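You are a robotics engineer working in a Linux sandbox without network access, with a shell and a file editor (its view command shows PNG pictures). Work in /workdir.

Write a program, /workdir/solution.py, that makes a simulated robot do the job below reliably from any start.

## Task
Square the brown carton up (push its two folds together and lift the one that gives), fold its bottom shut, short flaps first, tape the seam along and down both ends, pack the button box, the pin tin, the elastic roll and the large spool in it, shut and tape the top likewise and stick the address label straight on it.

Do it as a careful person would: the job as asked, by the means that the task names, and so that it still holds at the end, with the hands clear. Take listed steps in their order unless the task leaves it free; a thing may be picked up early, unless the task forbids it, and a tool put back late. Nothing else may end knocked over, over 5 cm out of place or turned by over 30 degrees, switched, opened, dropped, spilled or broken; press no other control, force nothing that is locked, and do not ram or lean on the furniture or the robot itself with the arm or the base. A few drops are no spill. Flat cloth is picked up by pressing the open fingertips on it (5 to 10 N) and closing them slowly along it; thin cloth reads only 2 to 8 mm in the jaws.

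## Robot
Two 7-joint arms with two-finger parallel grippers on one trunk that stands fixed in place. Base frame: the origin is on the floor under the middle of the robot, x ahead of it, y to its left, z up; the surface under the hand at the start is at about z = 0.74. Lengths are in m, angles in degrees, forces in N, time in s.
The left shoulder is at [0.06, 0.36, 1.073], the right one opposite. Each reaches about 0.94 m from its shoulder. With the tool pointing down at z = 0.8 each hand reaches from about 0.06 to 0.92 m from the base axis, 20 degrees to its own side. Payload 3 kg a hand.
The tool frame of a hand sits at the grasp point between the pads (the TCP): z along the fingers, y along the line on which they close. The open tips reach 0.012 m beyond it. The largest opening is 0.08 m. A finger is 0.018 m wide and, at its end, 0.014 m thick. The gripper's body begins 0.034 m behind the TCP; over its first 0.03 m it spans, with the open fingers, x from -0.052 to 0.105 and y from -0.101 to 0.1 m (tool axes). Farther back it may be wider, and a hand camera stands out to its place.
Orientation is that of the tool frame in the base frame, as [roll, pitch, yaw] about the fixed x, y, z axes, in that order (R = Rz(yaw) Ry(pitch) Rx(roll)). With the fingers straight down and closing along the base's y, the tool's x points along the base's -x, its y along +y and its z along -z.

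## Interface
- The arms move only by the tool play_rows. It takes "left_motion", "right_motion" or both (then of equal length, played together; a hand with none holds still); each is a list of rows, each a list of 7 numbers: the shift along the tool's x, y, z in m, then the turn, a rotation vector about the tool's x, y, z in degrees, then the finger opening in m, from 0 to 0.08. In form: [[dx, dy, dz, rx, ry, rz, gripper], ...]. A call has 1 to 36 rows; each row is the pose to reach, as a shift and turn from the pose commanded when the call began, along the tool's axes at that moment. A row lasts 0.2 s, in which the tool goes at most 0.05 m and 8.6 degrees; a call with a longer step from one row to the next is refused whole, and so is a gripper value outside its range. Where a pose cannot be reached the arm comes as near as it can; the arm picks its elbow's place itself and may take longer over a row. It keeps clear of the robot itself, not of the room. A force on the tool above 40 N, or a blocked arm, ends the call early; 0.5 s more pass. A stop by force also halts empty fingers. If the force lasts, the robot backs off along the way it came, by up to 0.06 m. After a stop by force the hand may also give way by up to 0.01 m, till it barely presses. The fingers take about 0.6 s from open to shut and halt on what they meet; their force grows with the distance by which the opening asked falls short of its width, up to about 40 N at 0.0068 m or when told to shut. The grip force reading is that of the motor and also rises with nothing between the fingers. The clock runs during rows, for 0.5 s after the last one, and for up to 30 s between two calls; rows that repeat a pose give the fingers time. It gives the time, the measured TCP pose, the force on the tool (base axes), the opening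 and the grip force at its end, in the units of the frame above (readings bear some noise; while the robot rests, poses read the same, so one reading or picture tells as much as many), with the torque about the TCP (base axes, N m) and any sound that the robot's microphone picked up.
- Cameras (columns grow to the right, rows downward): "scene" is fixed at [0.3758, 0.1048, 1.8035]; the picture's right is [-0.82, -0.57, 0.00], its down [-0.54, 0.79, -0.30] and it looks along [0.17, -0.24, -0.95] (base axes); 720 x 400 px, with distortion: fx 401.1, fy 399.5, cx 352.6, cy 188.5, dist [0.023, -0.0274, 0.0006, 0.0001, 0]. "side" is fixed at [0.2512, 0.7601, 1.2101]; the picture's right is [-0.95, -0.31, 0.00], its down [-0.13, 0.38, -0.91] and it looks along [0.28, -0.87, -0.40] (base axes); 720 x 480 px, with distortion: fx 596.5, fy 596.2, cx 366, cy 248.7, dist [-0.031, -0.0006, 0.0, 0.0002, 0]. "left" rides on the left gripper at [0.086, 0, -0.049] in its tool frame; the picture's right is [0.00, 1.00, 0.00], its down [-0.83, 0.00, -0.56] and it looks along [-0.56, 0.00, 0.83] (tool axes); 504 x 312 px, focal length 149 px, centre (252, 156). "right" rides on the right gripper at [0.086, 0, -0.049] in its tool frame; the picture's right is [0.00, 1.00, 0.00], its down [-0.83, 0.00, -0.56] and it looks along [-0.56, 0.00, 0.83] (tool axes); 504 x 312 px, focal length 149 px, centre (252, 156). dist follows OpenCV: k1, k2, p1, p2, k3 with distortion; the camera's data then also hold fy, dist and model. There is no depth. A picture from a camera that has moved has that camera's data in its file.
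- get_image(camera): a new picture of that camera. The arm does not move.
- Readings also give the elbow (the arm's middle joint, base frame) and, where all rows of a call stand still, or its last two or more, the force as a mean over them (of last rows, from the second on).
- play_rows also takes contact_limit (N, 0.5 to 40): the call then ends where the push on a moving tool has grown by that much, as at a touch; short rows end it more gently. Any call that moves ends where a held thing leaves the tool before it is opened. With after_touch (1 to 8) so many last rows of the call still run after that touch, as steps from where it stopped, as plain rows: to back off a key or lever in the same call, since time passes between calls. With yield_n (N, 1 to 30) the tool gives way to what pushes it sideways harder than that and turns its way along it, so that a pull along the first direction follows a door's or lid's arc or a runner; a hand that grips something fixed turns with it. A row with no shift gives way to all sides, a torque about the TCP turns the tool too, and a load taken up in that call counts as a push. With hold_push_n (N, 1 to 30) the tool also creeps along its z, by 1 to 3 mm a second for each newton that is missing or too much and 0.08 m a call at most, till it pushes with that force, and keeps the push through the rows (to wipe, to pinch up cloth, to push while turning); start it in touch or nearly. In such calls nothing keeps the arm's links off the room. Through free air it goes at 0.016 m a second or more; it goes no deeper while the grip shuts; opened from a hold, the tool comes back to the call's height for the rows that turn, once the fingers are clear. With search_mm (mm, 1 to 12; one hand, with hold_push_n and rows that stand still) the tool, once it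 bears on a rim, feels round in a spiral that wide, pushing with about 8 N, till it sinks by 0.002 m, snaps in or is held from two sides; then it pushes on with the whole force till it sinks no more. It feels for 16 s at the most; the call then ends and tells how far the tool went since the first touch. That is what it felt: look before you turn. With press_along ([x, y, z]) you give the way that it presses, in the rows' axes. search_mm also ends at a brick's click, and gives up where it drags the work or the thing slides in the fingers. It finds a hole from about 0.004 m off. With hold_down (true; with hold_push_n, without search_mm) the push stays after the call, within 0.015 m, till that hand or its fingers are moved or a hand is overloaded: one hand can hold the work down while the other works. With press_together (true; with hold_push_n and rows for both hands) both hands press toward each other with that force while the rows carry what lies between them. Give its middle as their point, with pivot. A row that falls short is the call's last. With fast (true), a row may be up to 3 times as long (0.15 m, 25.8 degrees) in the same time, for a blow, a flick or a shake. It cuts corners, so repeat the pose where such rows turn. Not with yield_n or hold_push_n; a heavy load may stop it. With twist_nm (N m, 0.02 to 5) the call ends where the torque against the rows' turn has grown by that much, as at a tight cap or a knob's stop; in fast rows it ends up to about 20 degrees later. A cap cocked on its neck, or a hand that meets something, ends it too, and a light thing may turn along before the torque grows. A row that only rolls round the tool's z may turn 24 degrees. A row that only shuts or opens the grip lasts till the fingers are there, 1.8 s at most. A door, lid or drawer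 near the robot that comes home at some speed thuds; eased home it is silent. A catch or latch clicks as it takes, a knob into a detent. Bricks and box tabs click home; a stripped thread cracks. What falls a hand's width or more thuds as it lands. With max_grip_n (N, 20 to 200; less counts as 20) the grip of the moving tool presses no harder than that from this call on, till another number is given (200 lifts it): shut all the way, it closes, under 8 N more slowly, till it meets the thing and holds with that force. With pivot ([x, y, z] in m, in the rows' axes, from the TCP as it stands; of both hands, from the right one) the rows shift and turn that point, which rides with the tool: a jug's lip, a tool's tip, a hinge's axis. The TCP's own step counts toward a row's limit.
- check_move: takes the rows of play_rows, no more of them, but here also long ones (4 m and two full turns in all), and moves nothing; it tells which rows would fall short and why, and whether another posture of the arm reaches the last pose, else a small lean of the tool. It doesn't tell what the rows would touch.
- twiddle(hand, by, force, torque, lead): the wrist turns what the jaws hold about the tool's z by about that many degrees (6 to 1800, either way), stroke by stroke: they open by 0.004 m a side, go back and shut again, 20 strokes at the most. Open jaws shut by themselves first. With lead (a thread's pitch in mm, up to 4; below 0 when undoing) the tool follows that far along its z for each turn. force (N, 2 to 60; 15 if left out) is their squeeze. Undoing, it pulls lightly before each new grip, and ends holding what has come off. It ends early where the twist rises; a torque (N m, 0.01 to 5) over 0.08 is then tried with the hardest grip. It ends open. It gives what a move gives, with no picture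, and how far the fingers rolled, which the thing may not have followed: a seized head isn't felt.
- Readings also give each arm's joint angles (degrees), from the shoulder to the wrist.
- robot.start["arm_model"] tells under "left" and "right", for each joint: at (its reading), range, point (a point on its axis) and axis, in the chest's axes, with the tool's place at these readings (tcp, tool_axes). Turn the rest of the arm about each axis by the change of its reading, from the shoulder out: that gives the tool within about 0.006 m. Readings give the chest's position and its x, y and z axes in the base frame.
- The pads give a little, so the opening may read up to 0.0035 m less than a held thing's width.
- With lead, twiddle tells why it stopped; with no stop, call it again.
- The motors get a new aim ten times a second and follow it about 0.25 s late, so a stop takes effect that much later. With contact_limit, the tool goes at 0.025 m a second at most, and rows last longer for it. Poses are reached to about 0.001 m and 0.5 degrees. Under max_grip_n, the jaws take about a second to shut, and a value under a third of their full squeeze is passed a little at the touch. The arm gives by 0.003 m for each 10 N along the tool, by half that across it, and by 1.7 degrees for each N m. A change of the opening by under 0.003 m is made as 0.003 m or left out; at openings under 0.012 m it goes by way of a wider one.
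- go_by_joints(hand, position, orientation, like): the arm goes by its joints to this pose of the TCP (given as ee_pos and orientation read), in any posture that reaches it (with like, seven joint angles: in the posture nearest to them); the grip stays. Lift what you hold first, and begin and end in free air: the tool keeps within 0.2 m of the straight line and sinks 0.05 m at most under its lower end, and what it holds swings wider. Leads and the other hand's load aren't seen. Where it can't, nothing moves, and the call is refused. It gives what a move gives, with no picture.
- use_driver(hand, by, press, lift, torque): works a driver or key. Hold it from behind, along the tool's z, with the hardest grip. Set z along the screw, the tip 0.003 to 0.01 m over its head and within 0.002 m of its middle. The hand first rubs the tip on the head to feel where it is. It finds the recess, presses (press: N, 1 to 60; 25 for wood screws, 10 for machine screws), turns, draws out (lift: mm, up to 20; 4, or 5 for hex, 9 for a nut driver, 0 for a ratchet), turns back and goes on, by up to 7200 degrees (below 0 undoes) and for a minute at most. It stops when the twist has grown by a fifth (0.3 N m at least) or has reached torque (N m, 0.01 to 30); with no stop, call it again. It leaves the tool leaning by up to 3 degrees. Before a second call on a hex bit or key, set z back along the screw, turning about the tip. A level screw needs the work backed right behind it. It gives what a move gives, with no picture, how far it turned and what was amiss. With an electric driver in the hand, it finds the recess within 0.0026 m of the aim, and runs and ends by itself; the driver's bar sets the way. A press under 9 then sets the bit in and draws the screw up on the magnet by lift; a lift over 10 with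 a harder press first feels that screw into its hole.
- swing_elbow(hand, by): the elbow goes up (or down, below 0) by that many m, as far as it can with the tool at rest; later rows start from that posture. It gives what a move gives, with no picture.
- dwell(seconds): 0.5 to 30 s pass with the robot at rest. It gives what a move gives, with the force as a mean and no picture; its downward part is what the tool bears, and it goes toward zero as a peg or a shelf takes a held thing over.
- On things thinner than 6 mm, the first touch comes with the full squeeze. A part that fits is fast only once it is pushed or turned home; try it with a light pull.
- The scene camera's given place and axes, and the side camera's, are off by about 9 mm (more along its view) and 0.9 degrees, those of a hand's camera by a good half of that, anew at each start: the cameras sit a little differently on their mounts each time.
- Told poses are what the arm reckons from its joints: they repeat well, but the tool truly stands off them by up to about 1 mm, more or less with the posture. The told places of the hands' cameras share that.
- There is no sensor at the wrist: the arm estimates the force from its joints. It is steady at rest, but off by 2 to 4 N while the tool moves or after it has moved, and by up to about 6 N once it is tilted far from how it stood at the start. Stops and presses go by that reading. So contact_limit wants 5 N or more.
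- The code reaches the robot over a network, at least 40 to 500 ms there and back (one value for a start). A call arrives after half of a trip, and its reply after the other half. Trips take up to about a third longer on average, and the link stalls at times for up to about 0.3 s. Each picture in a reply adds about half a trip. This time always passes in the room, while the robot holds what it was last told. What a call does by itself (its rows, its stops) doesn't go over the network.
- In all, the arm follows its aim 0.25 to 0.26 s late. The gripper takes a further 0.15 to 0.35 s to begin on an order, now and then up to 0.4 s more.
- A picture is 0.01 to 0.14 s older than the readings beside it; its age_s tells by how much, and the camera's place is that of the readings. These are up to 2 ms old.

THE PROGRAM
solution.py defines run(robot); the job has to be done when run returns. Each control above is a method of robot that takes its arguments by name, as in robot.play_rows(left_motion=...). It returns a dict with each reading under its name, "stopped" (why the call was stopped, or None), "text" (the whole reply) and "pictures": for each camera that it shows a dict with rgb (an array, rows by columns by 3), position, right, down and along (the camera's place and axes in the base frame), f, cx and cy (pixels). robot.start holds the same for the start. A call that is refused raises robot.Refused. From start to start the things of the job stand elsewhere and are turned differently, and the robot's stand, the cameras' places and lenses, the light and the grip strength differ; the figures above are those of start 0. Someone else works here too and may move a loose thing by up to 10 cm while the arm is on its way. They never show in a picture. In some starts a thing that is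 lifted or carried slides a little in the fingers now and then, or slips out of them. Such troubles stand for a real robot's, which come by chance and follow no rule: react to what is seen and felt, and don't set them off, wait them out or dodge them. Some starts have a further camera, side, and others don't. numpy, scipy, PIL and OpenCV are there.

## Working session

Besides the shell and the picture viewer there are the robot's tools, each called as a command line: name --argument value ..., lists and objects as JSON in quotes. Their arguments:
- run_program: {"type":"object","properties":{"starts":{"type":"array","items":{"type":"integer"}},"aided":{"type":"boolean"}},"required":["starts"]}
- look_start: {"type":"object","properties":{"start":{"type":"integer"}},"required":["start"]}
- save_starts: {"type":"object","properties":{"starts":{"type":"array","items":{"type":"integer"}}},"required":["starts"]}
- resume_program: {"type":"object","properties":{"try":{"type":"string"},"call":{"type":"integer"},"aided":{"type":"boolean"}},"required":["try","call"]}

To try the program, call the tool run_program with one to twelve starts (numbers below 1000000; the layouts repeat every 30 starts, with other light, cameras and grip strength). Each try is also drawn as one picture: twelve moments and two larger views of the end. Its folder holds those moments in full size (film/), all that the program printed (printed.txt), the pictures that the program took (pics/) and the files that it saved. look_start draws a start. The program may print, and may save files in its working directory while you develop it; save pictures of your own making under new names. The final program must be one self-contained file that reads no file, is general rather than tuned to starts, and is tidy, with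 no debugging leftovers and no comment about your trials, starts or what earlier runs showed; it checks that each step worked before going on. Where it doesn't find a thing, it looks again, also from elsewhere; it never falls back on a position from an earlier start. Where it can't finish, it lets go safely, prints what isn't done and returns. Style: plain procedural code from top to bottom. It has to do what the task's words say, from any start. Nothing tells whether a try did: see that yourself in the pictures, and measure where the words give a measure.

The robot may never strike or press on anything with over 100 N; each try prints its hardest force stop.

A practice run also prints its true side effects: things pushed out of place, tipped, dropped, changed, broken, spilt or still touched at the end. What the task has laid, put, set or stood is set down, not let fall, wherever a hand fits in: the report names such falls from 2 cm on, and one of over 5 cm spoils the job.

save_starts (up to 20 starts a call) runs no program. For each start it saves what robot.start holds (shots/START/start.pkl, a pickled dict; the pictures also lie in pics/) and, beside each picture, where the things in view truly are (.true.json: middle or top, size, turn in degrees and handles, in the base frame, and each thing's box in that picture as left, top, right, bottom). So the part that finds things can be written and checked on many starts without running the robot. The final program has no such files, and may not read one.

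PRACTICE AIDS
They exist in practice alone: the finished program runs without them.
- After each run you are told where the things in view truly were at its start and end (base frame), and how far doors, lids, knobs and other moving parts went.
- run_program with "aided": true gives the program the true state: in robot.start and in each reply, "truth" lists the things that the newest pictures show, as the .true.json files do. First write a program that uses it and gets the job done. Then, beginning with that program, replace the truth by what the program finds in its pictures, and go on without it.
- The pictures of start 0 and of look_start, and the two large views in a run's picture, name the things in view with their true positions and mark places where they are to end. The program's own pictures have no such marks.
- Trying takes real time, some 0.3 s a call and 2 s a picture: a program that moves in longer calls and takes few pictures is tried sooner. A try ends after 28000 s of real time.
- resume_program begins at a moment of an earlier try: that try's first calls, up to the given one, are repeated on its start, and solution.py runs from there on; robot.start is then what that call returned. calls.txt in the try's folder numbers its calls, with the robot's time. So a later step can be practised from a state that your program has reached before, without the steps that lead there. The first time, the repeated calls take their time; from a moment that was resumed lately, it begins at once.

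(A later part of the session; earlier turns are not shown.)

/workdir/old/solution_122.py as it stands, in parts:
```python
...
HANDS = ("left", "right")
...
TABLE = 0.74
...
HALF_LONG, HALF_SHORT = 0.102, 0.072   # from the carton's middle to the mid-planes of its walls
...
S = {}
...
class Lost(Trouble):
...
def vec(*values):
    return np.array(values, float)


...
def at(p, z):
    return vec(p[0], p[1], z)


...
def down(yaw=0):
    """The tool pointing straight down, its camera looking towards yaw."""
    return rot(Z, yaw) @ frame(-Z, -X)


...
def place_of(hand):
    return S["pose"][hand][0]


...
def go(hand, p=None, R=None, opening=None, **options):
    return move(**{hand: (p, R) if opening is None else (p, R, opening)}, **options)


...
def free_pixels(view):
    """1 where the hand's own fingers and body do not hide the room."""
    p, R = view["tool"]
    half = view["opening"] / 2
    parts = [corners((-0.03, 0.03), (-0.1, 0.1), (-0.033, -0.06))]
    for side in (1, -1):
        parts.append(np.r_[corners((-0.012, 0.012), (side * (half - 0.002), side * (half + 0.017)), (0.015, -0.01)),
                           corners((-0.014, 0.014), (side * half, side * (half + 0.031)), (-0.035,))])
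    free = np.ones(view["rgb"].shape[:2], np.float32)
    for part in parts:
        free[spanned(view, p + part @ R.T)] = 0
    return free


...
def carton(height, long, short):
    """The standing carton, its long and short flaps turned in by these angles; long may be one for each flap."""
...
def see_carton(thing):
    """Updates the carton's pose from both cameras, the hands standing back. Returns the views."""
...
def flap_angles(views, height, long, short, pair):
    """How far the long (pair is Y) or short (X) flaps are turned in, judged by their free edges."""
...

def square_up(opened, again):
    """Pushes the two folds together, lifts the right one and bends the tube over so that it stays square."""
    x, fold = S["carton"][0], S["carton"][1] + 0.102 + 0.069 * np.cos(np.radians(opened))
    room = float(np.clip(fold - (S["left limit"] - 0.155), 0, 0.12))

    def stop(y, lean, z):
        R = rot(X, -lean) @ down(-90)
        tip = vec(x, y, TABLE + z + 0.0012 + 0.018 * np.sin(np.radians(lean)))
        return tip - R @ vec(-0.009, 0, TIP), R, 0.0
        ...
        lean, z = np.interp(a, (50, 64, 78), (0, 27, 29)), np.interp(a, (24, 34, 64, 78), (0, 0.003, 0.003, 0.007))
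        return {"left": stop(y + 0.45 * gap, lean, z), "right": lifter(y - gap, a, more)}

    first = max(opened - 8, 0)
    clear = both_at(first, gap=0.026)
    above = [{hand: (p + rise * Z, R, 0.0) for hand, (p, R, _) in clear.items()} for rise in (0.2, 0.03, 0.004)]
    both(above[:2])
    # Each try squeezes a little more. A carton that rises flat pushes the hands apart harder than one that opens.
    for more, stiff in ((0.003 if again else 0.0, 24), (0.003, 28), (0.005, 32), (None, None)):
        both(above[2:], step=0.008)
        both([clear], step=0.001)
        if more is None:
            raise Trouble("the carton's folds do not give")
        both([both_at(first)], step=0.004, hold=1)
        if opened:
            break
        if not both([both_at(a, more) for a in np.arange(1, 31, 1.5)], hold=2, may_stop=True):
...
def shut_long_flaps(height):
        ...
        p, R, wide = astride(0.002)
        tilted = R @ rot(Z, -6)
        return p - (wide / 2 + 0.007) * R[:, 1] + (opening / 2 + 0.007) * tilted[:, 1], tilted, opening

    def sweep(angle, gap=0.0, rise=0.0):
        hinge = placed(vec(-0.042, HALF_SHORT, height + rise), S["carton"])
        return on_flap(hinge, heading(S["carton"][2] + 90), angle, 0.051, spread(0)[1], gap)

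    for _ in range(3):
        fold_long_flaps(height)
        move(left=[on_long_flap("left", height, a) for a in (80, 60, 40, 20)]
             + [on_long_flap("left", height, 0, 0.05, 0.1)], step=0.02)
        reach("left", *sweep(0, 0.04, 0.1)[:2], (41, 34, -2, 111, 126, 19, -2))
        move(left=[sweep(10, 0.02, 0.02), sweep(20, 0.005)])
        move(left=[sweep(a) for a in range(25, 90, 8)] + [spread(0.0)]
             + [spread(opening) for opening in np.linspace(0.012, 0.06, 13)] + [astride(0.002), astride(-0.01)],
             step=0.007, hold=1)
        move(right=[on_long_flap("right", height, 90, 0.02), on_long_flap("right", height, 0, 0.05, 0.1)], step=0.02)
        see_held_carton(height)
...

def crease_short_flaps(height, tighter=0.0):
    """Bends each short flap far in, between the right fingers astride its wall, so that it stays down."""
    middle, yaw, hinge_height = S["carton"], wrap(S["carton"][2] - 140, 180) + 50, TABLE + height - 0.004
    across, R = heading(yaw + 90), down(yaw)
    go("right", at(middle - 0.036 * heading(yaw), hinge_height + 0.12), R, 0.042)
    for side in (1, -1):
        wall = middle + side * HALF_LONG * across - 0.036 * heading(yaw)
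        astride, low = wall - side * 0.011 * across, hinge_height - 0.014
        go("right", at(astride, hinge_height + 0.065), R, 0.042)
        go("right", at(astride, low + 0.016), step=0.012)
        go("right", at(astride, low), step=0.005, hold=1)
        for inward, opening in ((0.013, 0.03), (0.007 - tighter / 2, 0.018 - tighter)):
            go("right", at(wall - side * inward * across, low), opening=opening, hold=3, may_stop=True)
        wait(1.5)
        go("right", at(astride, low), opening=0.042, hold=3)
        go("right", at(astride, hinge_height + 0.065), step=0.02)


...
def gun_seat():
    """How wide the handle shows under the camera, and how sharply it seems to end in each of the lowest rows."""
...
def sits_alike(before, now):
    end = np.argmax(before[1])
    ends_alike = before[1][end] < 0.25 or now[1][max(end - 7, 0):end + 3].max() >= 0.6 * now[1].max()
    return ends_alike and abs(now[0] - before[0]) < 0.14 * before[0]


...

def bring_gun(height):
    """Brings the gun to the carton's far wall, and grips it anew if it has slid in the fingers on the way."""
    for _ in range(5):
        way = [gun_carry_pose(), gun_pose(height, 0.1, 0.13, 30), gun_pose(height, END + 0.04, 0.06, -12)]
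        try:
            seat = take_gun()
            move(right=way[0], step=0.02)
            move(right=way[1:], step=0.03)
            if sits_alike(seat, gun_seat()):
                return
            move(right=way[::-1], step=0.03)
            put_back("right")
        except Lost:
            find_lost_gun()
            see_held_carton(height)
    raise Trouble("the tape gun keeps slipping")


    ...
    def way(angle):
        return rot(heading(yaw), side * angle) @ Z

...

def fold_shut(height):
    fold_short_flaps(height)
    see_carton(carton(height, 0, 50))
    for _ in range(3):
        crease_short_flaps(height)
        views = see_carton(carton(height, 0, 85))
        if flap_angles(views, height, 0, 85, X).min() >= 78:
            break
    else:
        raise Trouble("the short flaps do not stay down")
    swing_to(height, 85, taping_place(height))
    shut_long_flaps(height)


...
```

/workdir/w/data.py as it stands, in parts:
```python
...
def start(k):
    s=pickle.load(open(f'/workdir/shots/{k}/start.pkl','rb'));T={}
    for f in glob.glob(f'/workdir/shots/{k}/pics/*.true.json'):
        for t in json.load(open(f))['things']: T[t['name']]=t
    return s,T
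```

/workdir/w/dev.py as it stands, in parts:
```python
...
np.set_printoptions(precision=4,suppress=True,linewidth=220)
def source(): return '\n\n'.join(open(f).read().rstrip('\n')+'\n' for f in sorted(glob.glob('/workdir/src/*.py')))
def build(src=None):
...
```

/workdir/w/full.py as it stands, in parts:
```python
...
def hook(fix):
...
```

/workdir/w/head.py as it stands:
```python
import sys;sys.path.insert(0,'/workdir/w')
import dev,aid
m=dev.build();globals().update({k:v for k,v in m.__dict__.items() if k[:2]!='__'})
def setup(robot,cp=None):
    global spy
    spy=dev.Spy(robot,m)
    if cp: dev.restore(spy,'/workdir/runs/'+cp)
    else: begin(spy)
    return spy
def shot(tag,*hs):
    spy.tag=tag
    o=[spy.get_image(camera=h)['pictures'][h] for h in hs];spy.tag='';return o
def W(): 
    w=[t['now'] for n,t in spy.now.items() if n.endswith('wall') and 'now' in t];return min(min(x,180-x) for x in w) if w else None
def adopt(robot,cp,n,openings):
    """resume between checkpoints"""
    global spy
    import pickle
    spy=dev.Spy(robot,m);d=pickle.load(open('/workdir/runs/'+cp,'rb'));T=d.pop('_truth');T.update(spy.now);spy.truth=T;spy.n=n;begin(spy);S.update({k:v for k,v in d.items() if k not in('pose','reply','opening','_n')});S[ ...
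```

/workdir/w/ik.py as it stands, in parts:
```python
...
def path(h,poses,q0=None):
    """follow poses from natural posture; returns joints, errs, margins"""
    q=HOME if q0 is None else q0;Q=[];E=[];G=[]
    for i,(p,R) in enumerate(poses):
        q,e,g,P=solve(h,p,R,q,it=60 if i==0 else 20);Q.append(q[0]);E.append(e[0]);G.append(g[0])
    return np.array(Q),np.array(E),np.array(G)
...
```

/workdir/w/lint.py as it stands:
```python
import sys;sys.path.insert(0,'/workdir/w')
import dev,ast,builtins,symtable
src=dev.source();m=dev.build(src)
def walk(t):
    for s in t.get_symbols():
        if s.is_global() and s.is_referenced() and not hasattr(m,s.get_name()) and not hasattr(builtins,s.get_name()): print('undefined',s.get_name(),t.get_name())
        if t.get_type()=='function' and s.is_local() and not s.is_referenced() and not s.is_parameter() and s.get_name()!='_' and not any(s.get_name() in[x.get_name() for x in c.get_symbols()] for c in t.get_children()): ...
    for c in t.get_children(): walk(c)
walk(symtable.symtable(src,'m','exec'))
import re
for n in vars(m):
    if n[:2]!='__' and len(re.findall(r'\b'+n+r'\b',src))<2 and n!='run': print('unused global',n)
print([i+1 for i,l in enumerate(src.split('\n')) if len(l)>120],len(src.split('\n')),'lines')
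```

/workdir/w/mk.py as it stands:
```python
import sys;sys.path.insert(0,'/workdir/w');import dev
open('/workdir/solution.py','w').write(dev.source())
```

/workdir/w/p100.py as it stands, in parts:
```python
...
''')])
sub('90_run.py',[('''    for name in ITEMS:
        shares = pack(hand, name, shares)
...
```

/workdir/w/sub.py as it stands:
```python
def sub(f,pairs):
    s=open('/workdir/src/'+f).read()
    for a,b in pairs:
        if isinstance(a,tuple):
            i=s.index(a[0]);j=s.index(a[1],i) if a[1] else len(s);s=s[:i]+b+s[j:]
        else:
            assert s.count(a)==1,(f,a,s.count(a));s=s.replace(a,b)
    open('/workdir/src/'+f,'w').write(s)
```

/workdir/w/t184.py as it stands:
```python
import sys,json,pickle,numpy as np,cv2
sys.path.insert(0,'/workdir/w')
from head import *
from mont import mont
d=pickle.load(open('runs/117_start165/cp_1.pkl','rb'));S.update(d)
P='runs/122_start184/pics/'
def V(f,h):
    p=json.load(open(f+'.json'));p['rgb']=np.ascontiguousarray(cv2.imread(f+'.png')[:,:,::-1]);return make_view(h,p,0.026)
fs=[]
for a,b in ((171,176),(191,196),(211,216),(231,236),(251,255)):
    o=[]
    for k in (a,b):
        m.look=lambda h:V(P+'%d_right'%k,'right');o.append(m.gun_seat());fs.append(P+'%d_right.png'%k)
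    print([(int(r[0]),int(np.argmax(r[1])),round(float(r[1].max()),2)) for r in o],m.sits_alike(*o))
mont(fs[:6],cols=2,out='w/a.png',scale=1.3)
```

View /workdir/w/a.png

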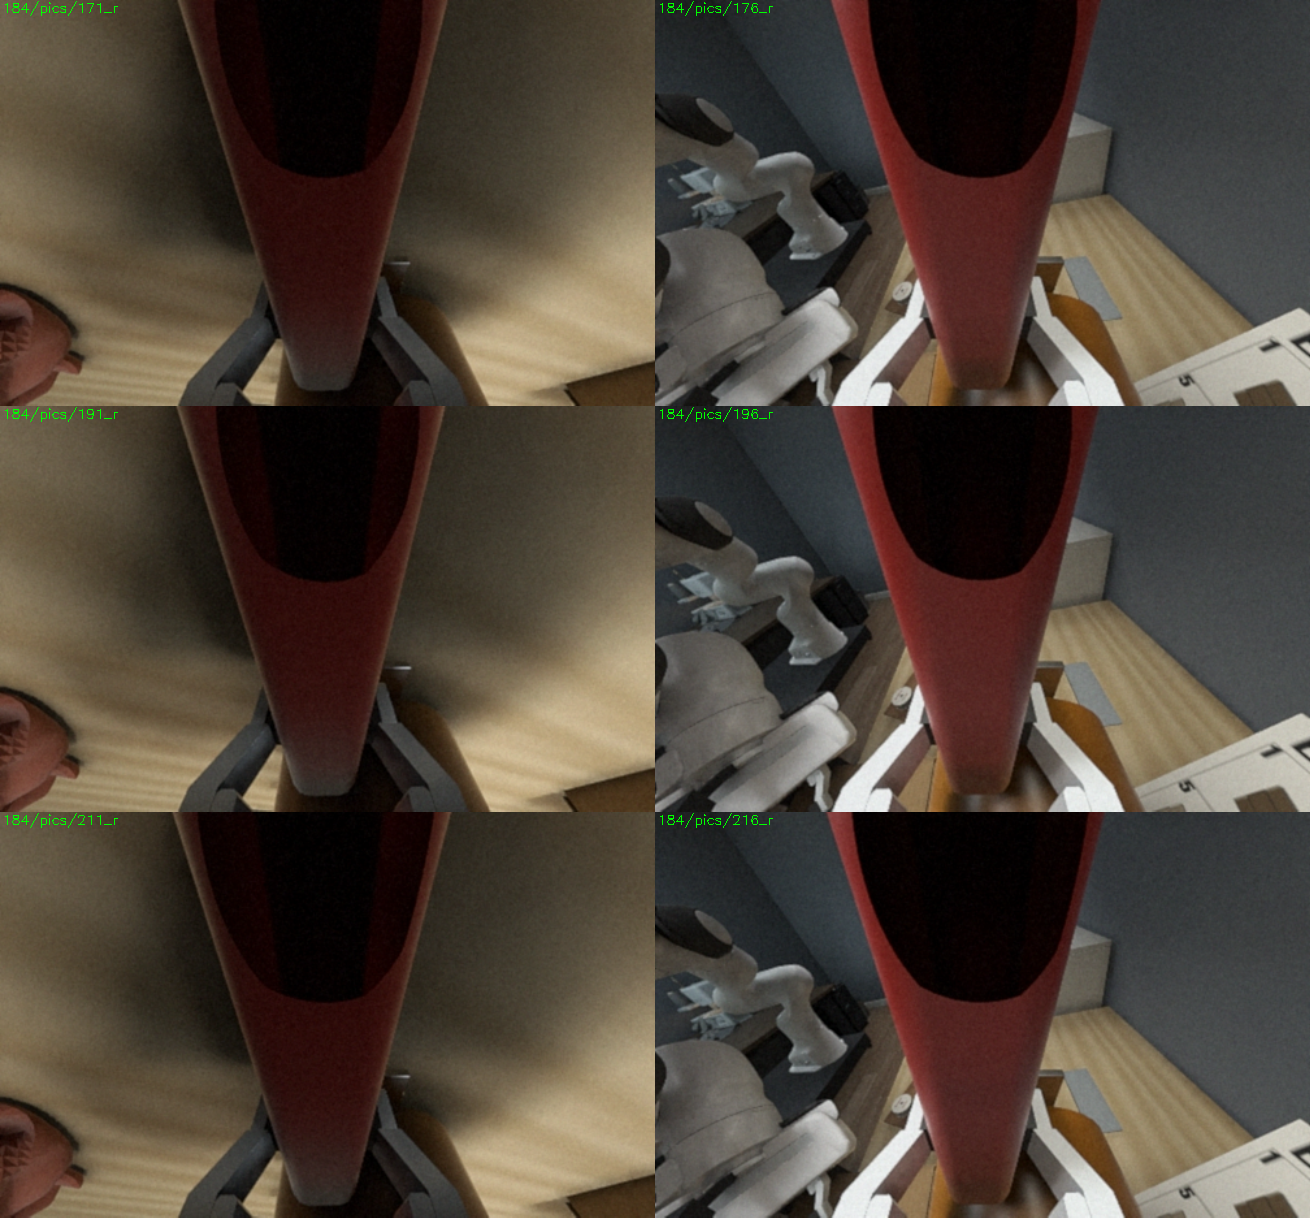

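```bash
cd /workdir; python - <<'E'
import sys,glob,os
sys.path.insert(0,'w')
from sub import sub
def where(s): return [os.path.basename(f) for f in glob.glob('src/*.py') if s in open(f).read()][0]
sub(where('def square_up'),[('0.0, 24), (0.003, 28), (0.005, 32)','0.0, 27), (0.003, 30), (0.005, 32)')])
sub(where('def crease_short_flaps'),[
('''def crease_short_flaps(height, tighter=0.0):
    """Bends each short flap far in, between the right fingers astride its wall, so that it stays down."""
''','''def crease_short_flaps(height, tighter=0.0, first=1):
    """Bends each short flap far in, between the right fingers astride its wall, so that it stays down.

    Where a finger lands on the wall, it draws back and leaves the rest undone.
    """
'''),
('''    for side in (1, -1):
        wall = middle + side * HALF_LONG''','''    for side in (first, -first):
        wall = middle + side * HALF_LONG'''),
('''        go("right", at(astride, low + 0.016), step=0.012)
        go("right", at(astride, low), step=0.005, hold=1)
''','''        if (go("right", at(astride, low + 0.016), step=0.012, may_stop=True)
                or go("right", at(astride, low), step=0.005, hold=1, may_stop=True)):
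            go("right", at(place_of("right"), hinge_height + 0.1), step=0.02)
            return
''')])
sub(where('def fold_shut'),[('''    for _ in range(3):
        crease_short_flaps(height)
''','''    for first in (1, -1, 1, -1):
        crease_short_flaps(height, first=first)
''')])
sub(where('def bring_gun'),[
('''    """Brings the gun to the carton's far wall, and grips it anew if it has slid in the fingers on the way."""
''','''    """Brings the gun to the carton's far wall, and grips it anew if it has slid in the fingers on the way.

    Where it arrives looking just as it did the time before, the change lies in the light.
    """
    arrivals = []
'''),
('''            if sits_alike(seat, gun_seat()):
                return
''','''            arrivals.append(gun_seat())
            if any(sits_alike(before, arrivals[-1]) for before in [seat] + arrivals[-2:-1]):
                return
''')])
E
python w/mk.py; python w/lint.py | tail -1; diff old/solution_122.py solution.py; sed -n '/^def fold_long_flaps/,/^def shut_long/p' solution.py
cat >> w/t184.py <<'E'
A=[]
for k in (176,196,216,236,255):
    m.look=lambda h:V(P+'%d_right'%k,'right');A.append(m.gun_seat())
print('successive',[m.sits_alike(a,b) for a,b in zip(A,A[1:])])
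E
python w/t184.py | tail -1
cat > solution.py <<'E'
import sys;sys.path.insert(0,'/workdir/w');import full,head
from head import *
def run(robot):
    spy=adopt(robot,'117_start165/cp_1.pkl',83,(0.08,0.042));full.hook(True)
    S['mount']={h:np.zeros(6) for h in HANDS};S['wood']={}
    print(robot.start['text'][:700])
    S['carton']=vec(0.569,-0.198,-86);h=m.BOTTOM_UP
    go("right", at(place_of("right"), TABLE+h-0.004+0.1), step=0.02)
    v=m.see_carton(carton(h,0,85));print(S['carton'],m.flap_angles(v,h,0,85,X))
    m.crease_short_flaps(h,first=-1)
    v=m.see_carton(carton(h,0,85));print(S['carton'],m.flap_angles(v,h,0,85,X))
E
```

```text
[] 1960 lines
1050c1050
<     for more, stiff in ((0.003 if again else 0.0, 24), (0.003, 28), (0.005, 32), (None, None)):
---
>     for more, stiff in ((0.003 if again else 0.0, 27), (0.003, 30), (0.005, 32), (None, None)):
1215,1216c1215,1219
< def crease_short_flaps(height, tighter=0.0):
<     """Bends each short flap far in, between the right fingers astride its wall, so that it stays down."""
---
> def crease_short_flaps(height, tighter=0.0, first=1):
>     """Bends each short flap far in, between the right fingers astride its wall, so that it stays down.
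> 
>     Where a finger lands on the wall, it draws back and leaves the rest undone.
>     """
1220c1223
<     for side in (1, -1):
---
>     for side in (first, -first):
1224,1225c1227,1230
<         go("right", at(astride, low + 0.016), step=0.012)
<         go("right", at(astride, low), step=0.005, hold=1)
---
>         if (go("right", at(astride, low + 0.016), step=0.012, may_stop=True)
>                 or go("right", at(astride, low), step=0.005, hold=1, may_stop=True)):
>             go("right", at(place_of("right"), hinge_height + 0.1), step=0.02)
>             return
1370c1375,1379
<     """Brings the gun to the carton's far wall, and grips it anew if it has slid in the fingers on the way."""
---
>     """Brings the gun to the carton's far wall, and grips it anew if it has slid in the fingers on the way.
> 
>     Where it arrives looking just as it did the time before, the change lies in the light.
>     """
>     arrivals = []
1377c1386,1387
<             if sits_alike(seat, gun_seat()):
---
>             arrivals.append(gun_seat())
>             if any(sits_alike(before, arrivals[-1]) for before in [seat] + arrivals[-2:-1]):
1835,1836c1845,1846
<     for _ in range(3):
<         crease_short_flaps(height)
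---
>     for first in (1, -1, 1, -1):
>         crease_short_flaps(height, first=first)
def fold_long_flaps(height):
    """Folds in both long flaps together and keeps a hand on each."""
    def poses(*values):
        return {hand: on_long_flap(hand, height, *values) for hand in HANDS}

    for tighter in (0.002, 0.004, None):
        both([poses(0, 0.05, 0.09), poses(0, 0.03)])
        if not both([poses(a) for a in np.linspace(0, 96, 16)], step=0.007, hold=10, may_stop=True):
            return
        if tighter is None:
            raise Trouble("the long flaps jam")
        # A short flap that stands up a little wedges the long ones.
        both([poses(0, 0.03, 0.01), poses(0, 0.05, 0.09)], step=0.02)
        see_carton(carton(height, 0, 85))
        crease_short_flaps(height, tighter)
        see_carton(carton(height, 0, 85))


def shut_long_flaps(height):
successive [np.True_, np.True_, np.True_, np.True_]
```

resume_program --try "122_start179" --call 83 --aided true

```text
start 179: the program ran to its end; ended at 203 s after 26 calls; force stops 1, the hardest at 42 N; side effects: none; picture: runs/124_start179/film.png
truly, at the start (base frame, m): brown carton middle [0.617, -0.158, 0.742], turned -83.0 degrees; button box middle [0.502, 0.186, 0.76], turned -82.0 degrees; brown carton inside top [0.573, -0.163, 0.813], turned -83.0 degrees; pin tin middle [0.512, 0.082, 0.758], turned -90.0 degrees; elastic roll middle [0.59, 0.193, 0.76], turned -85.0 degrees; large spool middle [0.599, 0.09, 0.776], turned -85.0 degrees; address label middle [0.778, 0.068, 0.815], turned -85.0 degrees; brown carton back bottom flap middle [0.549, -0.307, 0.751], turned to 0.0 degrees (shut 90.0, open 0.0); brown carton front bottom flap middle [0.532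, -0.168, 0.742], turned to 0.0 degrees (shut 90.0, open 0.0); brown carton left bottom flap middle [0.532, -0.138, 0.748], turned to 0.0 degrees (shut 90.0, open 0.0); brown carton back wall middle [0.634, -0.297, 0.751], turned to 178.0 degrees (shut 90.0, open 0.0); brown carton left wall middle [0.614, -0.128, 0.748], turned to 2.0 degrees (shut 90.0, open 0.0); brown carton back top flap middle [0.72, -0.286, 0.751], turned to 0.0 degrees (shut 90.0, open 0.0); brown carton front top flap middle [0.703, -0.147, 0.742], turned to 0.0 degrees (shut 90.0, open 0.0); brown carton left top flap middle [0.696, -0.118, 0.748], turned to 0.0 degrees (shut 90.0, open 0.0); grey cardigan middle [0.795, 0.259, 0.768], its own corners (two of the hem, then the upper outer ends) [[0.803, 0.333, 0.743], [0.865, 0.18, 0.743], [0.794, 0.205, 0.745], [0.738, 0.261, 0.742]], the middle of its top edge [0.853, 0.287, 0.742], 16% lying open
truly, at the end (base frame, m): brown carton middle [0.503, -0.202, 0.861], turned -90.0 degrees; button box middle [0.502, 0.186, 0.76], turned -82.0 degrees; brown carton inside top [0.575, -0.202, 0.906], turned -90.0 degrees; pin tin middle [0.512, 0.082, 0.758], turned -90.0 degrees; elastic roll middle [0.59, 0.193, 0.76], turned -85.0 degrees; large spool middle [0.599, 0.09, 0.776], turned -85.0 degrees; address label middle [0.778, 0.068, 0.815], turned -85.0 degrees; brown carton right bottom flap middle [0.577, -0.271, 0.909], turned to 88.0 degrees (shut 90.0, open 0.0); brown carton right wall middle [0.575, -0.307, 0.861], turned to 87.2 degrees (shut 90.0, open 0.0); brown carton left wall middle [0.576, -0.103, 0.861], turned to 87.2 degrees (shut 90.0, open 0.0); brown carton left bottom flap middle [0.574, -0.139, 0.906], turned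 to 93.1 degrees (shut 90.0, open 0.0); notions board middle [0.551, 0.138, 0.744], turned -85.0 degrees; red tape gun middle [0.645, -0.533, 0.769], turned 15.0 degrees; brown carton front bottom flap middle [0.503, -0.202, 0.948], turned to -1.1 degrees (shut 90.0, open 0.0); brown carton back bottom flap middle [0.647, -0.209, 0.948], turned to -0.4 degrees (shut 90.0, open 0.0); brown carton right top flap middle [0.575, -0.307, 0.779], turned to -0.0 degrees (shut 90.0, open 0.0)
truly, parts that move: brown carton back bottom flap turns from 90 (shut) to 0 (open) degrees: 0 at the start, -0.4 to 0 on the way, -0.4 at the end; brown carton front bottom flap turns from 90 (shut) to 0 (open) degrees: 0 at the start, -1.1 to 2 on the way, -1.1 at the end; brown carton left bottom flap turns from 90 (shut) to 0 (open) degrees: 0 at the start, 0 to 156.4 on the way, 93.1 at the end; brown carton back wall turns from 90 (shut) to 0 (open) degrees: 178 at the start, 45.5 to 178 on the way, 92.8 at the end; brown carton left wall turns from 90 (shut) to 0 (open) degrees: 2 at the start, 2 to 134.5 on the way, 87.2 at the end; brown carton back top flap turns from 90 (shut) to 0 (open) degrees: 0 at the start, -0.7 to 2.6 on the way, 1.1 at the end; brown carton front top flap turns from 90 (shut) to 0 (open) degrees: 0 at the start, -1.4 to 1.7 on the way, 0.7 at the end; brown carton left top flap turns from 90 (shut) to 0 (open) degrees: 0 at the start, 0 to 0 on the way, -0 at the end
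time: 162.5
left_ee_pos: [0.5199, 0.1413, 1.0791]
left_orientation: [-159.8, -0.2, 179.9]
left_force: [0.7, 1.2, -0.5]
left_ft_torque: [-0.09, -0.04, 0.05]
left_width: 0.0796
left_finger_force: 0.1
left_joint angles: [20.5, -10.1, -0.3, 131.3, 23.6, 54.1, 7.0]
left_elbow: [0.0839, 0.351, 1.3989]
right_ee_pos: [0.529, -0.2878, 0.9202]
right_orientation: [-179.1, 0.8, 179.6]
right_force: [1.3, 0.5, 2.1]
right_ft_torque: [0.13, 0.05, 0.0]
right_width: 0.0416
right_finger_force: 0.0
right_joint angles: [8.2, 1.3, 0.8, 142.4, -1.8, 35.7, 10.8]
right_elbow: [0.1491, -0.346, 1.387]
right joints allow a turn about the tool's z of: [100.0, -220.0]
chest position: [0.0005, -0.0001, 1.0729]
chest axes:
[  0.5699  -0.2033 -85.3779] [54 90]
[  0.5758  -0.2074 -89.806 ] [86 42]
```

```bash
cd /workdir; python w/mk.py; grep -h "FIT\|FLAPS\|!!\|crease" runs/124_start179/log.txt | sed 's/ j\[[^]]*\]//g' | cut -c1-200
```

```text
   FIT carton spot_carton [  0.57   -0.203 -85.378] s=0.45 err=1.1,-6.3,0.6° C[0.497,-0.202,0.861] -86/90 Bl=88 Br=55 Wl=87 Wr=87
   FIT carton find [  0.57   -0.204 -85.614] s=0.45 err=0.9,-6.8,0.4° C[0.497,-0.202,0.861] -86/90 Bl=88 Br=55 Wl=87 Wr=87
   FLAPS [54 90]
#89 t=172 crease_short_flaps:1222 R[ 0.533 -0.208 1.028] F[ 2 -1 0] w41.6 e1.40  C[0.497,-0.202,0.861] -86/90 Bl=88 Br=55 Wb=93 Wl=87 Wr=87
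#90 t=174 crease_short_flaps:1226 R[ 0.54 -0.297 0.973] F[ 0 -2 -1] w41.6 e1.39  C[0.497,-0.202,0.861] -86/90 Bl=88 Br=55 Wb=93 Wl=87 Wr=87
#91 t=175 crease_short_flaps:1227 R[ 0.541 -0.296 0.912] F[-1 0 5] w42.1 e1.38  C[0.497,-0.204,0.862] -86/90 Bl=88 Br=110 Wb=93 Wr=87
#92 t=177 crease_short_flaps:1228 R[ 0.541 -0.297 0.896] F[ 0 -3 5] w42.1 e1.38  C[0.497,-0.202,0.861] -86/90 Bl=88 Br=135 Wb=93 Wr=87
#93 t=178 crease_short_flaps:1232 R[ 0.54 -0.295 0.896] F[ 0 -3 5] w30.9 e1.38  C[0.497,-0.2,0.861] -87/90 Bl=88 Br=143 Wb=93 Wr=87
#94 t=180 crease_short_flaps:1232 R[ 0.54 -0.3 0.894] F[0 0 1] w19.5/4 e1.38  C[0.504,-0.203,0.861] -91/90 Bl=88 Br=153 Wb=93 Wr=87
#95 t=182 crease_short_flaps:1233  C[0.504,-0.203,0.861] -91/90 Bl=88 Br=153 Wb=93 Wr=87
#96 t=183 crease_short_flaps:1234 R[ 0.541 -0.296 0.894] F[ 0 -1 1] w41.9 e1.38  C[0.504,-0.199,0.861] -92/90 Bl=88 Br=138 Wb=93 Wr=87
#97 t=185 crease_short_flaps:1235 R[ 0.54 -0.297 0.972] F[ 0 1 -1] w41.6 e1.39  C[0.502,-0.208,0.861] -91/90 Bl=88 Br=94 Wb=93 Wl=87 Wr=87
#98 t=187 crease_short_flaps:1226 R[ 0.526 -0.117 0.972] F[ 1 -1 0] w41.6 e1.38  C[0.502,-0.208,0.861] -91/90 Bl=88 Br=94 Wb=93 Wl=87 Wr=87
#99 t=189 crease_short_flaps:1227 R[ 0.526 -0.117 0.91 ] F[0 0 2] w41.6 e1.37  C[0.502,-0.208,0.861] -91/90 Bl=113 Br=89 Wb=93 Wl=87
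#100 t=190 crease_short_flaps:1228 R[ 0.526 -0.117 0.897] F[-1 -1 7] w41.6 e1.36  C[0.502,-0.208,0.861] -91/90 Bl=131 Br=89 Wb=93 Wl=87
#101 t=192 crease_short_flaps:1232 R[ 0.526 -0.118 0.896] F[0 1 6] w31.2/3 e1.36  C[0.502,-0.207,0.861] -91/90 Bl=135 Br=88 Wb=92 Wl=88
#102 t=193 crease_short_flaps:1232 R[ 0.526 -0.113 0.896] F[ 1 -1 5] w18.5/3 e1.36  C[0.505,-0.209,0.861] -89/90 Bl=151 Br=88 Wb=91 Wl=89
#103 t=195 crease_short_flaps:1233  C[0.505,-0.209,0.861] -89/90 Bl=151 Br=88 Wb=91 Wl=89
#104 t=196 crease_short_flaps:1234 R[ 0.526 -0.117 0.895] F[1 1 4] w42.4 e1.37  C[0.504,-0.21,0.861] -89/90 Bl=133 Br=88 Wb=92 Wl=88
#105 t=199 crease_short_flaps:1235 R[ 0.526 -0.116 0.973] F[ 0 -1 1] w42.4 e1.38  C[0.503,-0.202,0.861] -90/90 Bl=93 Br=88 Wb=93 Wl=87 Wr=87
   FIT carton spot_carton [  0.576  -0.207 -89.806] s=0.42 err=0.8,-5.4,0.2° C[0.503,-0.202,0.861] -90/90 Bl=93 Br=88 Wl=87 Wr=87
   FIT carton find [  0.576  -0.207 -89.762] s=0.42 err=0.8,-5.4,0.2° C[0.503,-0.202,0.861] -90/90 Bl=93 Br=88 Wl=87 Wr=87
   FLAPS [86 42]
```

```bash
cd /workdir; sed -n '/^def flap_angles/,/^def relative/p' solution.py; python - <<'E'
import sys
sys.path.insert(0,'w')
from sub import sub
sub('90_run.py',[('''    for first in (1, -1, 1, -1):
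        crease_short_flaps(height, first=first)
        views = see_carton(carton(height, 0, 85))
        if flap_angles(views, height, 0, 85, X).min() >= 78:
''','''    creased = np.zeros(2, bool)
    for first in (1, -1, 1, -1):
        crease_short_flaps(height, first=first)
        views = see_carton(carton(height, 0, 85))
        creased |= flap_angles(views, height, 0, 85, X) >= 78
        if creased.all():
''')])
E
python w/mk.py; python w/lint.py | tail -1; sed -n '/^def fold_shut/,/^def tape_shut/p' solution.py; python -m py_compile solution.py && cp solution.py old/solution_125.py
```

```text
def flap_angles(views, height, long, short, pair):
    """How far the long (pair is Y) or short (X) flaps are turned in, judged by their free edges."""
    faces, found = carton(height, long, short)[1], []
    for way in (pair, -pair):
        others = [face for face in faces if not np.allclose(face[0], flap(height, way, 0)[0])]
        angles = np.arange(-110, 120, 2)
        fits = [scores(views, (edges(*face[[1, 2, 3, 0]]), others + [face]), S["carton"])[0]
                for face in (flap(height, way, angle) for angle in angles)]
        found.append(angles[np.argmax(fits)])
    return np.array(found)


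def relative(points, pose):
[] 1962 lines
def fold_shut(height):
    fold_short_flaps(height)
    see_carton(carton(height, 0, 50))
    creased = np.zeros(2, bool)
    for first in (1, -1, 1, -1):
        crease_short_flaps(height, first=first)
        views = see_carton(carton(height, 0, 85))
        creased |= flap_angles(views, height, 0, 85, X) >= 78
        if creased.all():
            break
    else:
        raise Trouble("the short flaps do not stay down")
    swing_to(height, 85, taping_place(height))
    shut_long_flaps(height)


def tape_shut(height):
```

run_program --starts '[185,186,187,188,189,190,191,209,213,214]'

```text
start 185: the program ran to its end; ended at 1061 s after 523 calls; force stops 0; side effects: button box was let fall 3 cm into its place; pin tin was let fall 4 cm into its place; elastic roll was let fall 4 cm into its place; picture: runs/125_start185/film.png
truly, at the start (base frame, m): brown carton middle [0.58, -0.269, 0.742], turned -51.0 degrees; button box middle [0.558, 0.136, 0.76], turned -114.0 degrees; brown carton inside top [0.546, -0.297, 0.813], turned -51.0 degrees; pin tin middle [0.511, 0.043, 0.758], turned -122.0 degrees; elastic roll middle [0.637, 0.097, 0.76], turned -117.0 degrees; large spool middle [0.59, 0.004, 0.776], turned -117.0 degrees; address label middle [0.787, -0.027, 0.815], turned -96.0 degrees; brown carton left bottom flap middle [0.497, -0.298, 0.748], turned to 0.0 degrees (shut 90.0, open 0.0); brown carton front bottom flap middle [0.513, -0.324, 0.742], turned to 0.0 degrees (shut 90.0, open 0.0); notions board middle [0.574, 0.07, 0.744], turned -117.0 degrees; grey cardigan middle [0.795, 0.209, 0.768], its own corners (two of the hem, then the upper outer ends) [[0.803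, 0.283, 0.743], [0.865, 0.13, 0.743], [0.794, 0.154, 0.745], [0.738, 0.211, 0.742]], the middle of its top edge [0.853, 0.236, 0.742], 16% lying open; brown carton left wall middle [0.561, -0.246, 0.748], turned to 2.0 degrees (shut 90.0, open 0.0); brown carton back bottom flap middle [0.602, -0.432, 0.751], turned to 0.0 degrees (shut 90.0, open 0.0); brown carton back wall middle [0.669, -0.377, 0.751], turned to 178.0 degrees (shut 90.0, open 0.0); label feeder middle [0.812, -0.029, 0.777], turned -96.0 degrees; brown carton left top flap middle [0.625, -0.194, 0.748], turned to 0.0 degrees (shut 90.0, open 0.0)
truly, at the end (base frame, m): brown carton middle [0.608, -0.16, 0.792], turned -1.0 degrees; button box middle [0.67, -0.221, 0.759], turned -1.0 degrees; brown carton inside top [0.607, -0.232, 0.748], turned -1.0 degrees; pin tin middle [0.542, -0.226, 0.757], turned 179.0 degrees; elastic roll middle [0.605, -0.264, 0.755], turned -112.0 degrees; large spool middle [0.612, -0.217, 0.771], turned -74.0 degrees; address label middle [0.605, -0.233, 0.845], turned -91.0 degrees; notions board middle [0.574, 0.07, 0.744], turned -117.0 degrees; red tape gun middle [0.676, -0.558, 0.769], turned 10.0 degrees; brown carton back top flap middle [0.607, -0.268, 0.843], turned to 90.2 degrees (shut 90.0, open 0.0); brown carton front top flap middle [0.607, -0.196, 0.843], turned to 90.3 degrees (shut 90.0, open 0.0); brown carton back wall middle [0.607, -0.304, 0.792], turned to 90.6 degrees (shut 90.0, open 0.0); grey cardigan middle [0.795, 0.209, 0.768], its own corners (two of the hem, then the upper outer ends) [[0.803, 0.283, 0.743], [0.865, 0.13, 0.743], [0.794, 0.154, 0.745], [0.738, 0.211, 0.742]], the middle of its top edge [0.853, 0.236, 0.742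], 16% lying open; brown carton left top flap middle [0.541, -0.231, 0.839], turned to 90.0 degrees (shut 90.0, open 0.0); label feeder middle [0.812, -0.029, 0.777], turned -96.0 degrees; brown carton right top flap middle [0.674, -0.234, 0.839], turned to 90.0 degrees (shut 90.0, open 0.0)
truly, parts that move: brown carton left bottom flap turns from 90 (shut) to 0 (open) degrees: 0 at the start, 0 to 151.3 on the way, 89.7 at the end; brown carton front bottom flap turns from 90 (shut) to 0 (open) degrees: 0 at the start, -0.1 to 90.4 on the way, 90 at the end; brown carton left wall turns from 90 (shut) to 0 (open) degrees: 2 at the start, 2 to 135 on the way, 89.4 at the end; brown carton back bottom flap turns from 90 (shut) to 0 (open) degrees: 0 at the start, -0.7 to 90.4 on the way, 90 at the end; brown carton back wall turns from 90 (shut) to 0 (open) degrees: 178 at the start, 45 to 178 on the way, 90.6 at the end; brown carton left top flap turns from 90 (shut) to 0 (open) degrees: 0 at the start, 0 to 147.3 on the way, 90 at the end; brown carton front top flap turns from 90 (shut) to 0 (open) degrees: 0 at the start, -152.7 to 90.3 on the way, 90.3 at the end; brown carton back top flap turns from 90 (shut) to 0 (open) degrees: 0 at the start, -151.1 to 90.3 on the way, 90.2 at the end

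start 186: the program ran to its end; ended at 845 s after 371 calls; force stops 0; side effects: none; picture: runs/125_start186/film.png
truly, at the start (base frame, m): brown carton middle [0.464, -0.192, 0.742], turned -62.0 degrees; button box middle [0.4, 0.102, 0.76], turned -86.0 degrees; brown carton inside top [0.424, -0.213, 0.813], turned -62.0 degrees; pin tin middle [0.402, -0.002, 0.758], turned -94.0 degrees; elastic roll middle [0.488, 0.104, 0.76], turned -89.0 degrees; large spool middle [0.49, 0.0, 0.776], turned -89.0 degrees; address label middle [0.624, 0.045, 0.815], turned -95.0 degrees; notions board middle [0.445, 0.051, 0.744], turned -89.0 degrees; label feeder middle [0.65, 0.043, 0.777], turned -95.0 degrees; brown carton back bottom flap middle [0.452, -0.356, 0.751], turned to 0.0 degrees (shut 90.0, open 0.0); brown carton back wall middle [0.529, -0.316, 0.751], turned to 178.0 degrees (shut 90.0, open 0.0); brown carton left top flap middle [0.523, -0.128, 0.748], turned to 0.0 degrees (shut 90.0, open 0.0); brown carton back top flap middle [0.605, -0.277, 0.751], turned to 0.0 degrees (shut 90.0, open 0.0); grey cardigan middle [0.645, 0.259, 0.768], its own corners (two of the hem, then the upper outer ends) [[0.653, 0.333, 0.743], [0.715, 0.18, 0.743], [0.644, 0.204, 0.745], [0.588, 0.261, 0.742]], the middle of its top edge [0.703, 0.286, 0.742], 16% lying open; brown carton right top flap middle [0.616, -0.305, 0.744], turned to -0.0 degrees (shut 90.0, open 0.0); brown carton front top flap middle [0.54, -0.152, 0.742], turned to 0.0 degrees (shut 90.0, open 0.0)
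truly, at the end (base frame, m): brown carton middle [0.468, -0.197, 0.792], turned 43.0 degrees; button box middle [0.558, -0.197, 0.759], turned 43.0 degrees; brown carton inside top [0.517, -0.249, 0.748], turned 43.0 degrees; pin tin middle [0.469, -0.274, 0.757], turned -138.0 degrees; elastic roll middle [0.536, -0.268, 0.756], turned -48.0 degrees; large spool middle [0.506, -0.226, 0.771], turned -48.0 degrees; address label middle [0.624, 0.045, 0.815], turned -95.0 degrees; brown carton front top flap middle [0.479, -0.21, 0.874], turned to 28.6 degrees (shut 90.0, open 0.0); brown carton back top flap middle [0.556, -0.286, 0.874], turned to 30.7 degrees (shut 90.0, open 0.0); brown carton left top flap middle [0.47, -0.293, 0.841], turned to 86.4 degrees (shut 90.0, open 0.0); brown carton right top flap middle [0.567, -0.203, 0.841], turned to 86.8 degrees (shut 90.0, open 0.0); brown carton left wall middle [0.444, -0.318, 0.792], turned to 88.5 degrees (shut 90.0, open 0.0); brown carton right wall middle [0.592, -0.178, 0.792], turned to 88.5 degrees (shut 90.0, open 0.0); brown carton back wall middle [0.569, -0.299, 0.792], turned to 91.5 degrees (shut 90.0, open 0.0); brown carton front bottom flap middle [0.492, -0.223, 0.742], turned to 90.0 degrees (shut 90.0, open 0.0); brown carton left bottom flap middle [0.47, -0.293, 0.745], turned to 89.7 degrees (shut 90.0, open 0.0)
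truly, parts that move: brown carton back bottom flap turns from 90 (shut) to 0 (open) degrees: 0 at the start, -0.1 to 90.4 on the way, 90 at the end; brown carton back wall turns from 90 (shut) to 0 (open) degrees: 178 at the start, 45.1 to 178 on the way, 91.5 at the end; brown carton left top flap turns from 90 (shut) to 0 (open) degrees: 0 at the start, 0 to 145.4 on the way, 86.4 at the end; brown carton back top flap turns from 90 (shut) to 0 (open) degrees: 0 at the start, -149.6 to 90.3 on the way, 30.7 at the end; brown carton right top flap turns from 90 (shut) to 0 (open) degrees: -0 at the start, -0 to 148.7 on the way, 86.8 at the end; brown carton front top flap turns from 90 (shut) to 0 (open) degrees: 0 at the start, -155.4 to 90.3 on the way, 28.6 at the end; brown carton front bottom flap turns from 90 (shut) to 0 (open) degrees: 0 at the start, -0.3 to 90.4 on the way, 90 at the end; brown carton left bottom flap turns from 90 (shut) to 0 (open) degrees: 0 at the start, 0 to 150.2 on the way, 89.7 at the end
Stopped: the long flaps are not shut. Not done: folding its top shut, taping its top, labelling.

start 187: the program ran to its end; ended at 581 s after 261 calls; force stops 1, the hardest at 40 N; side effects: button box was let fall 4 cm into its place; picture: runs/125_start187/film.png
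truly, at the start (base frame, m): brown carton middle [0.651, -0.278, 0.742], turned -44.0 degrees; button box middle [0.596, 0.052, 0.76], turned -87.0 degrees; brown carton inside top [0.62, -0.31, 0.813], turned -44.0 degrees; pin tin middle [0.596, -0.052, 0.758], turned -95.0 degrees; elastic roll middle [0.684, 0.052, 0.76], turned -90.0 degrees; large spool middle [0.684, -0.052, 0.776], turned -90.0 degrees; address label middle [0.833, -0.014, 0.815], turned -104.0 degrees; brown carton left bottom flap middle [0.572, -0.317, 0.748], turned to 0.0 degrees (shut 90.0, open 0.0); brown carton front bottom flap middle [0.591, -0.34, 0.742], turned to 0.0 degrees (shut 90.0, open 0.0); brown carton left wall middle [0.629, -0.257, 0.748], turned to 2.0 degrees (shut 90.0, open 0.0); brown carton back bottom flap middle [0.692, -0.437, 0.751], turned to 0.0 degrees (shut 90.0, open 0.0); notions board middle [0.64, 0.0, 0.744], turned -90.0 degrees; brown carton back wall middle [0.752, -0.375, 0.751], turned to 178.0 degrees (shut 90.0, open 0.0); brown carton left top flap middle [0.687, -0.198, 0.748], turned to 0.0 degrees (shut 90.0, open 0.0); brown carton front top flap middle [0.711, -0.216, 0.742], turned to 0.0 degrees (shut 90.0, open 0.0); brown carton back top flap middle [0.812, -0.313, 0.751], turned to 0.0 degrees (shut 90.0, open 0.0)
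truly, at the end (base frame, m): brown carton middle [0.564, -0.291, 0.793], turned 5.0 degrees; button box middle [0.627, -0.37, 0.759], turned -175.0 degrees; brown carton inside top [0.57, -0.363, 0.748], turned 5.0 degrees; pin tin middle [0.597, -0.054, 0.758], turned -96.0 degrees; elastic roll middle [0.684, 0.052, 0.76], turned -90.0 degrees; large spool middle [0.683, -0.05, 0.776], turned -90.0 degrees; address label middle [0.833, -0.014, 0.815], turned -104.0 degrees; notions board middle [0.64, 0.0, 0.744], turned -90.0 degrees; brown carton front top flap middle [0.561, -0.256, 0.844], turned to -88.9 degrees (shut 90.0, open 0.0); label feeder middle [0.859, -0.021, 0.777], turned -104.0 degrees; brown carton front bottom flap middle [0.567, -0.327, 0.742], turned to 90.2 degrees (shut 90.0, open 0.0); brown carton right top flap middle [0.673, -0.354, 0.875], turned to -0.0 degrees (shut 90.0, open 0.0); brown carton right wall middle [0.673, -0.354, 0.792], turned to 89.2 degrees (shut 90.0, open 0.0); brown carton right bottom flap middle [0.637, -0.357, 0.746], turned to 89.9 degrees (shut 90.0, open 0.0); brown carton left top flap middle [0.47, -0.371, 0.875], turned to 0.0 degrees (shut 90.0, open 0.0); brown carton left bottom flap middle [0.505, -0.368, 0.746], turned to 89.9 degrees (shut 90.0, open 0.0)
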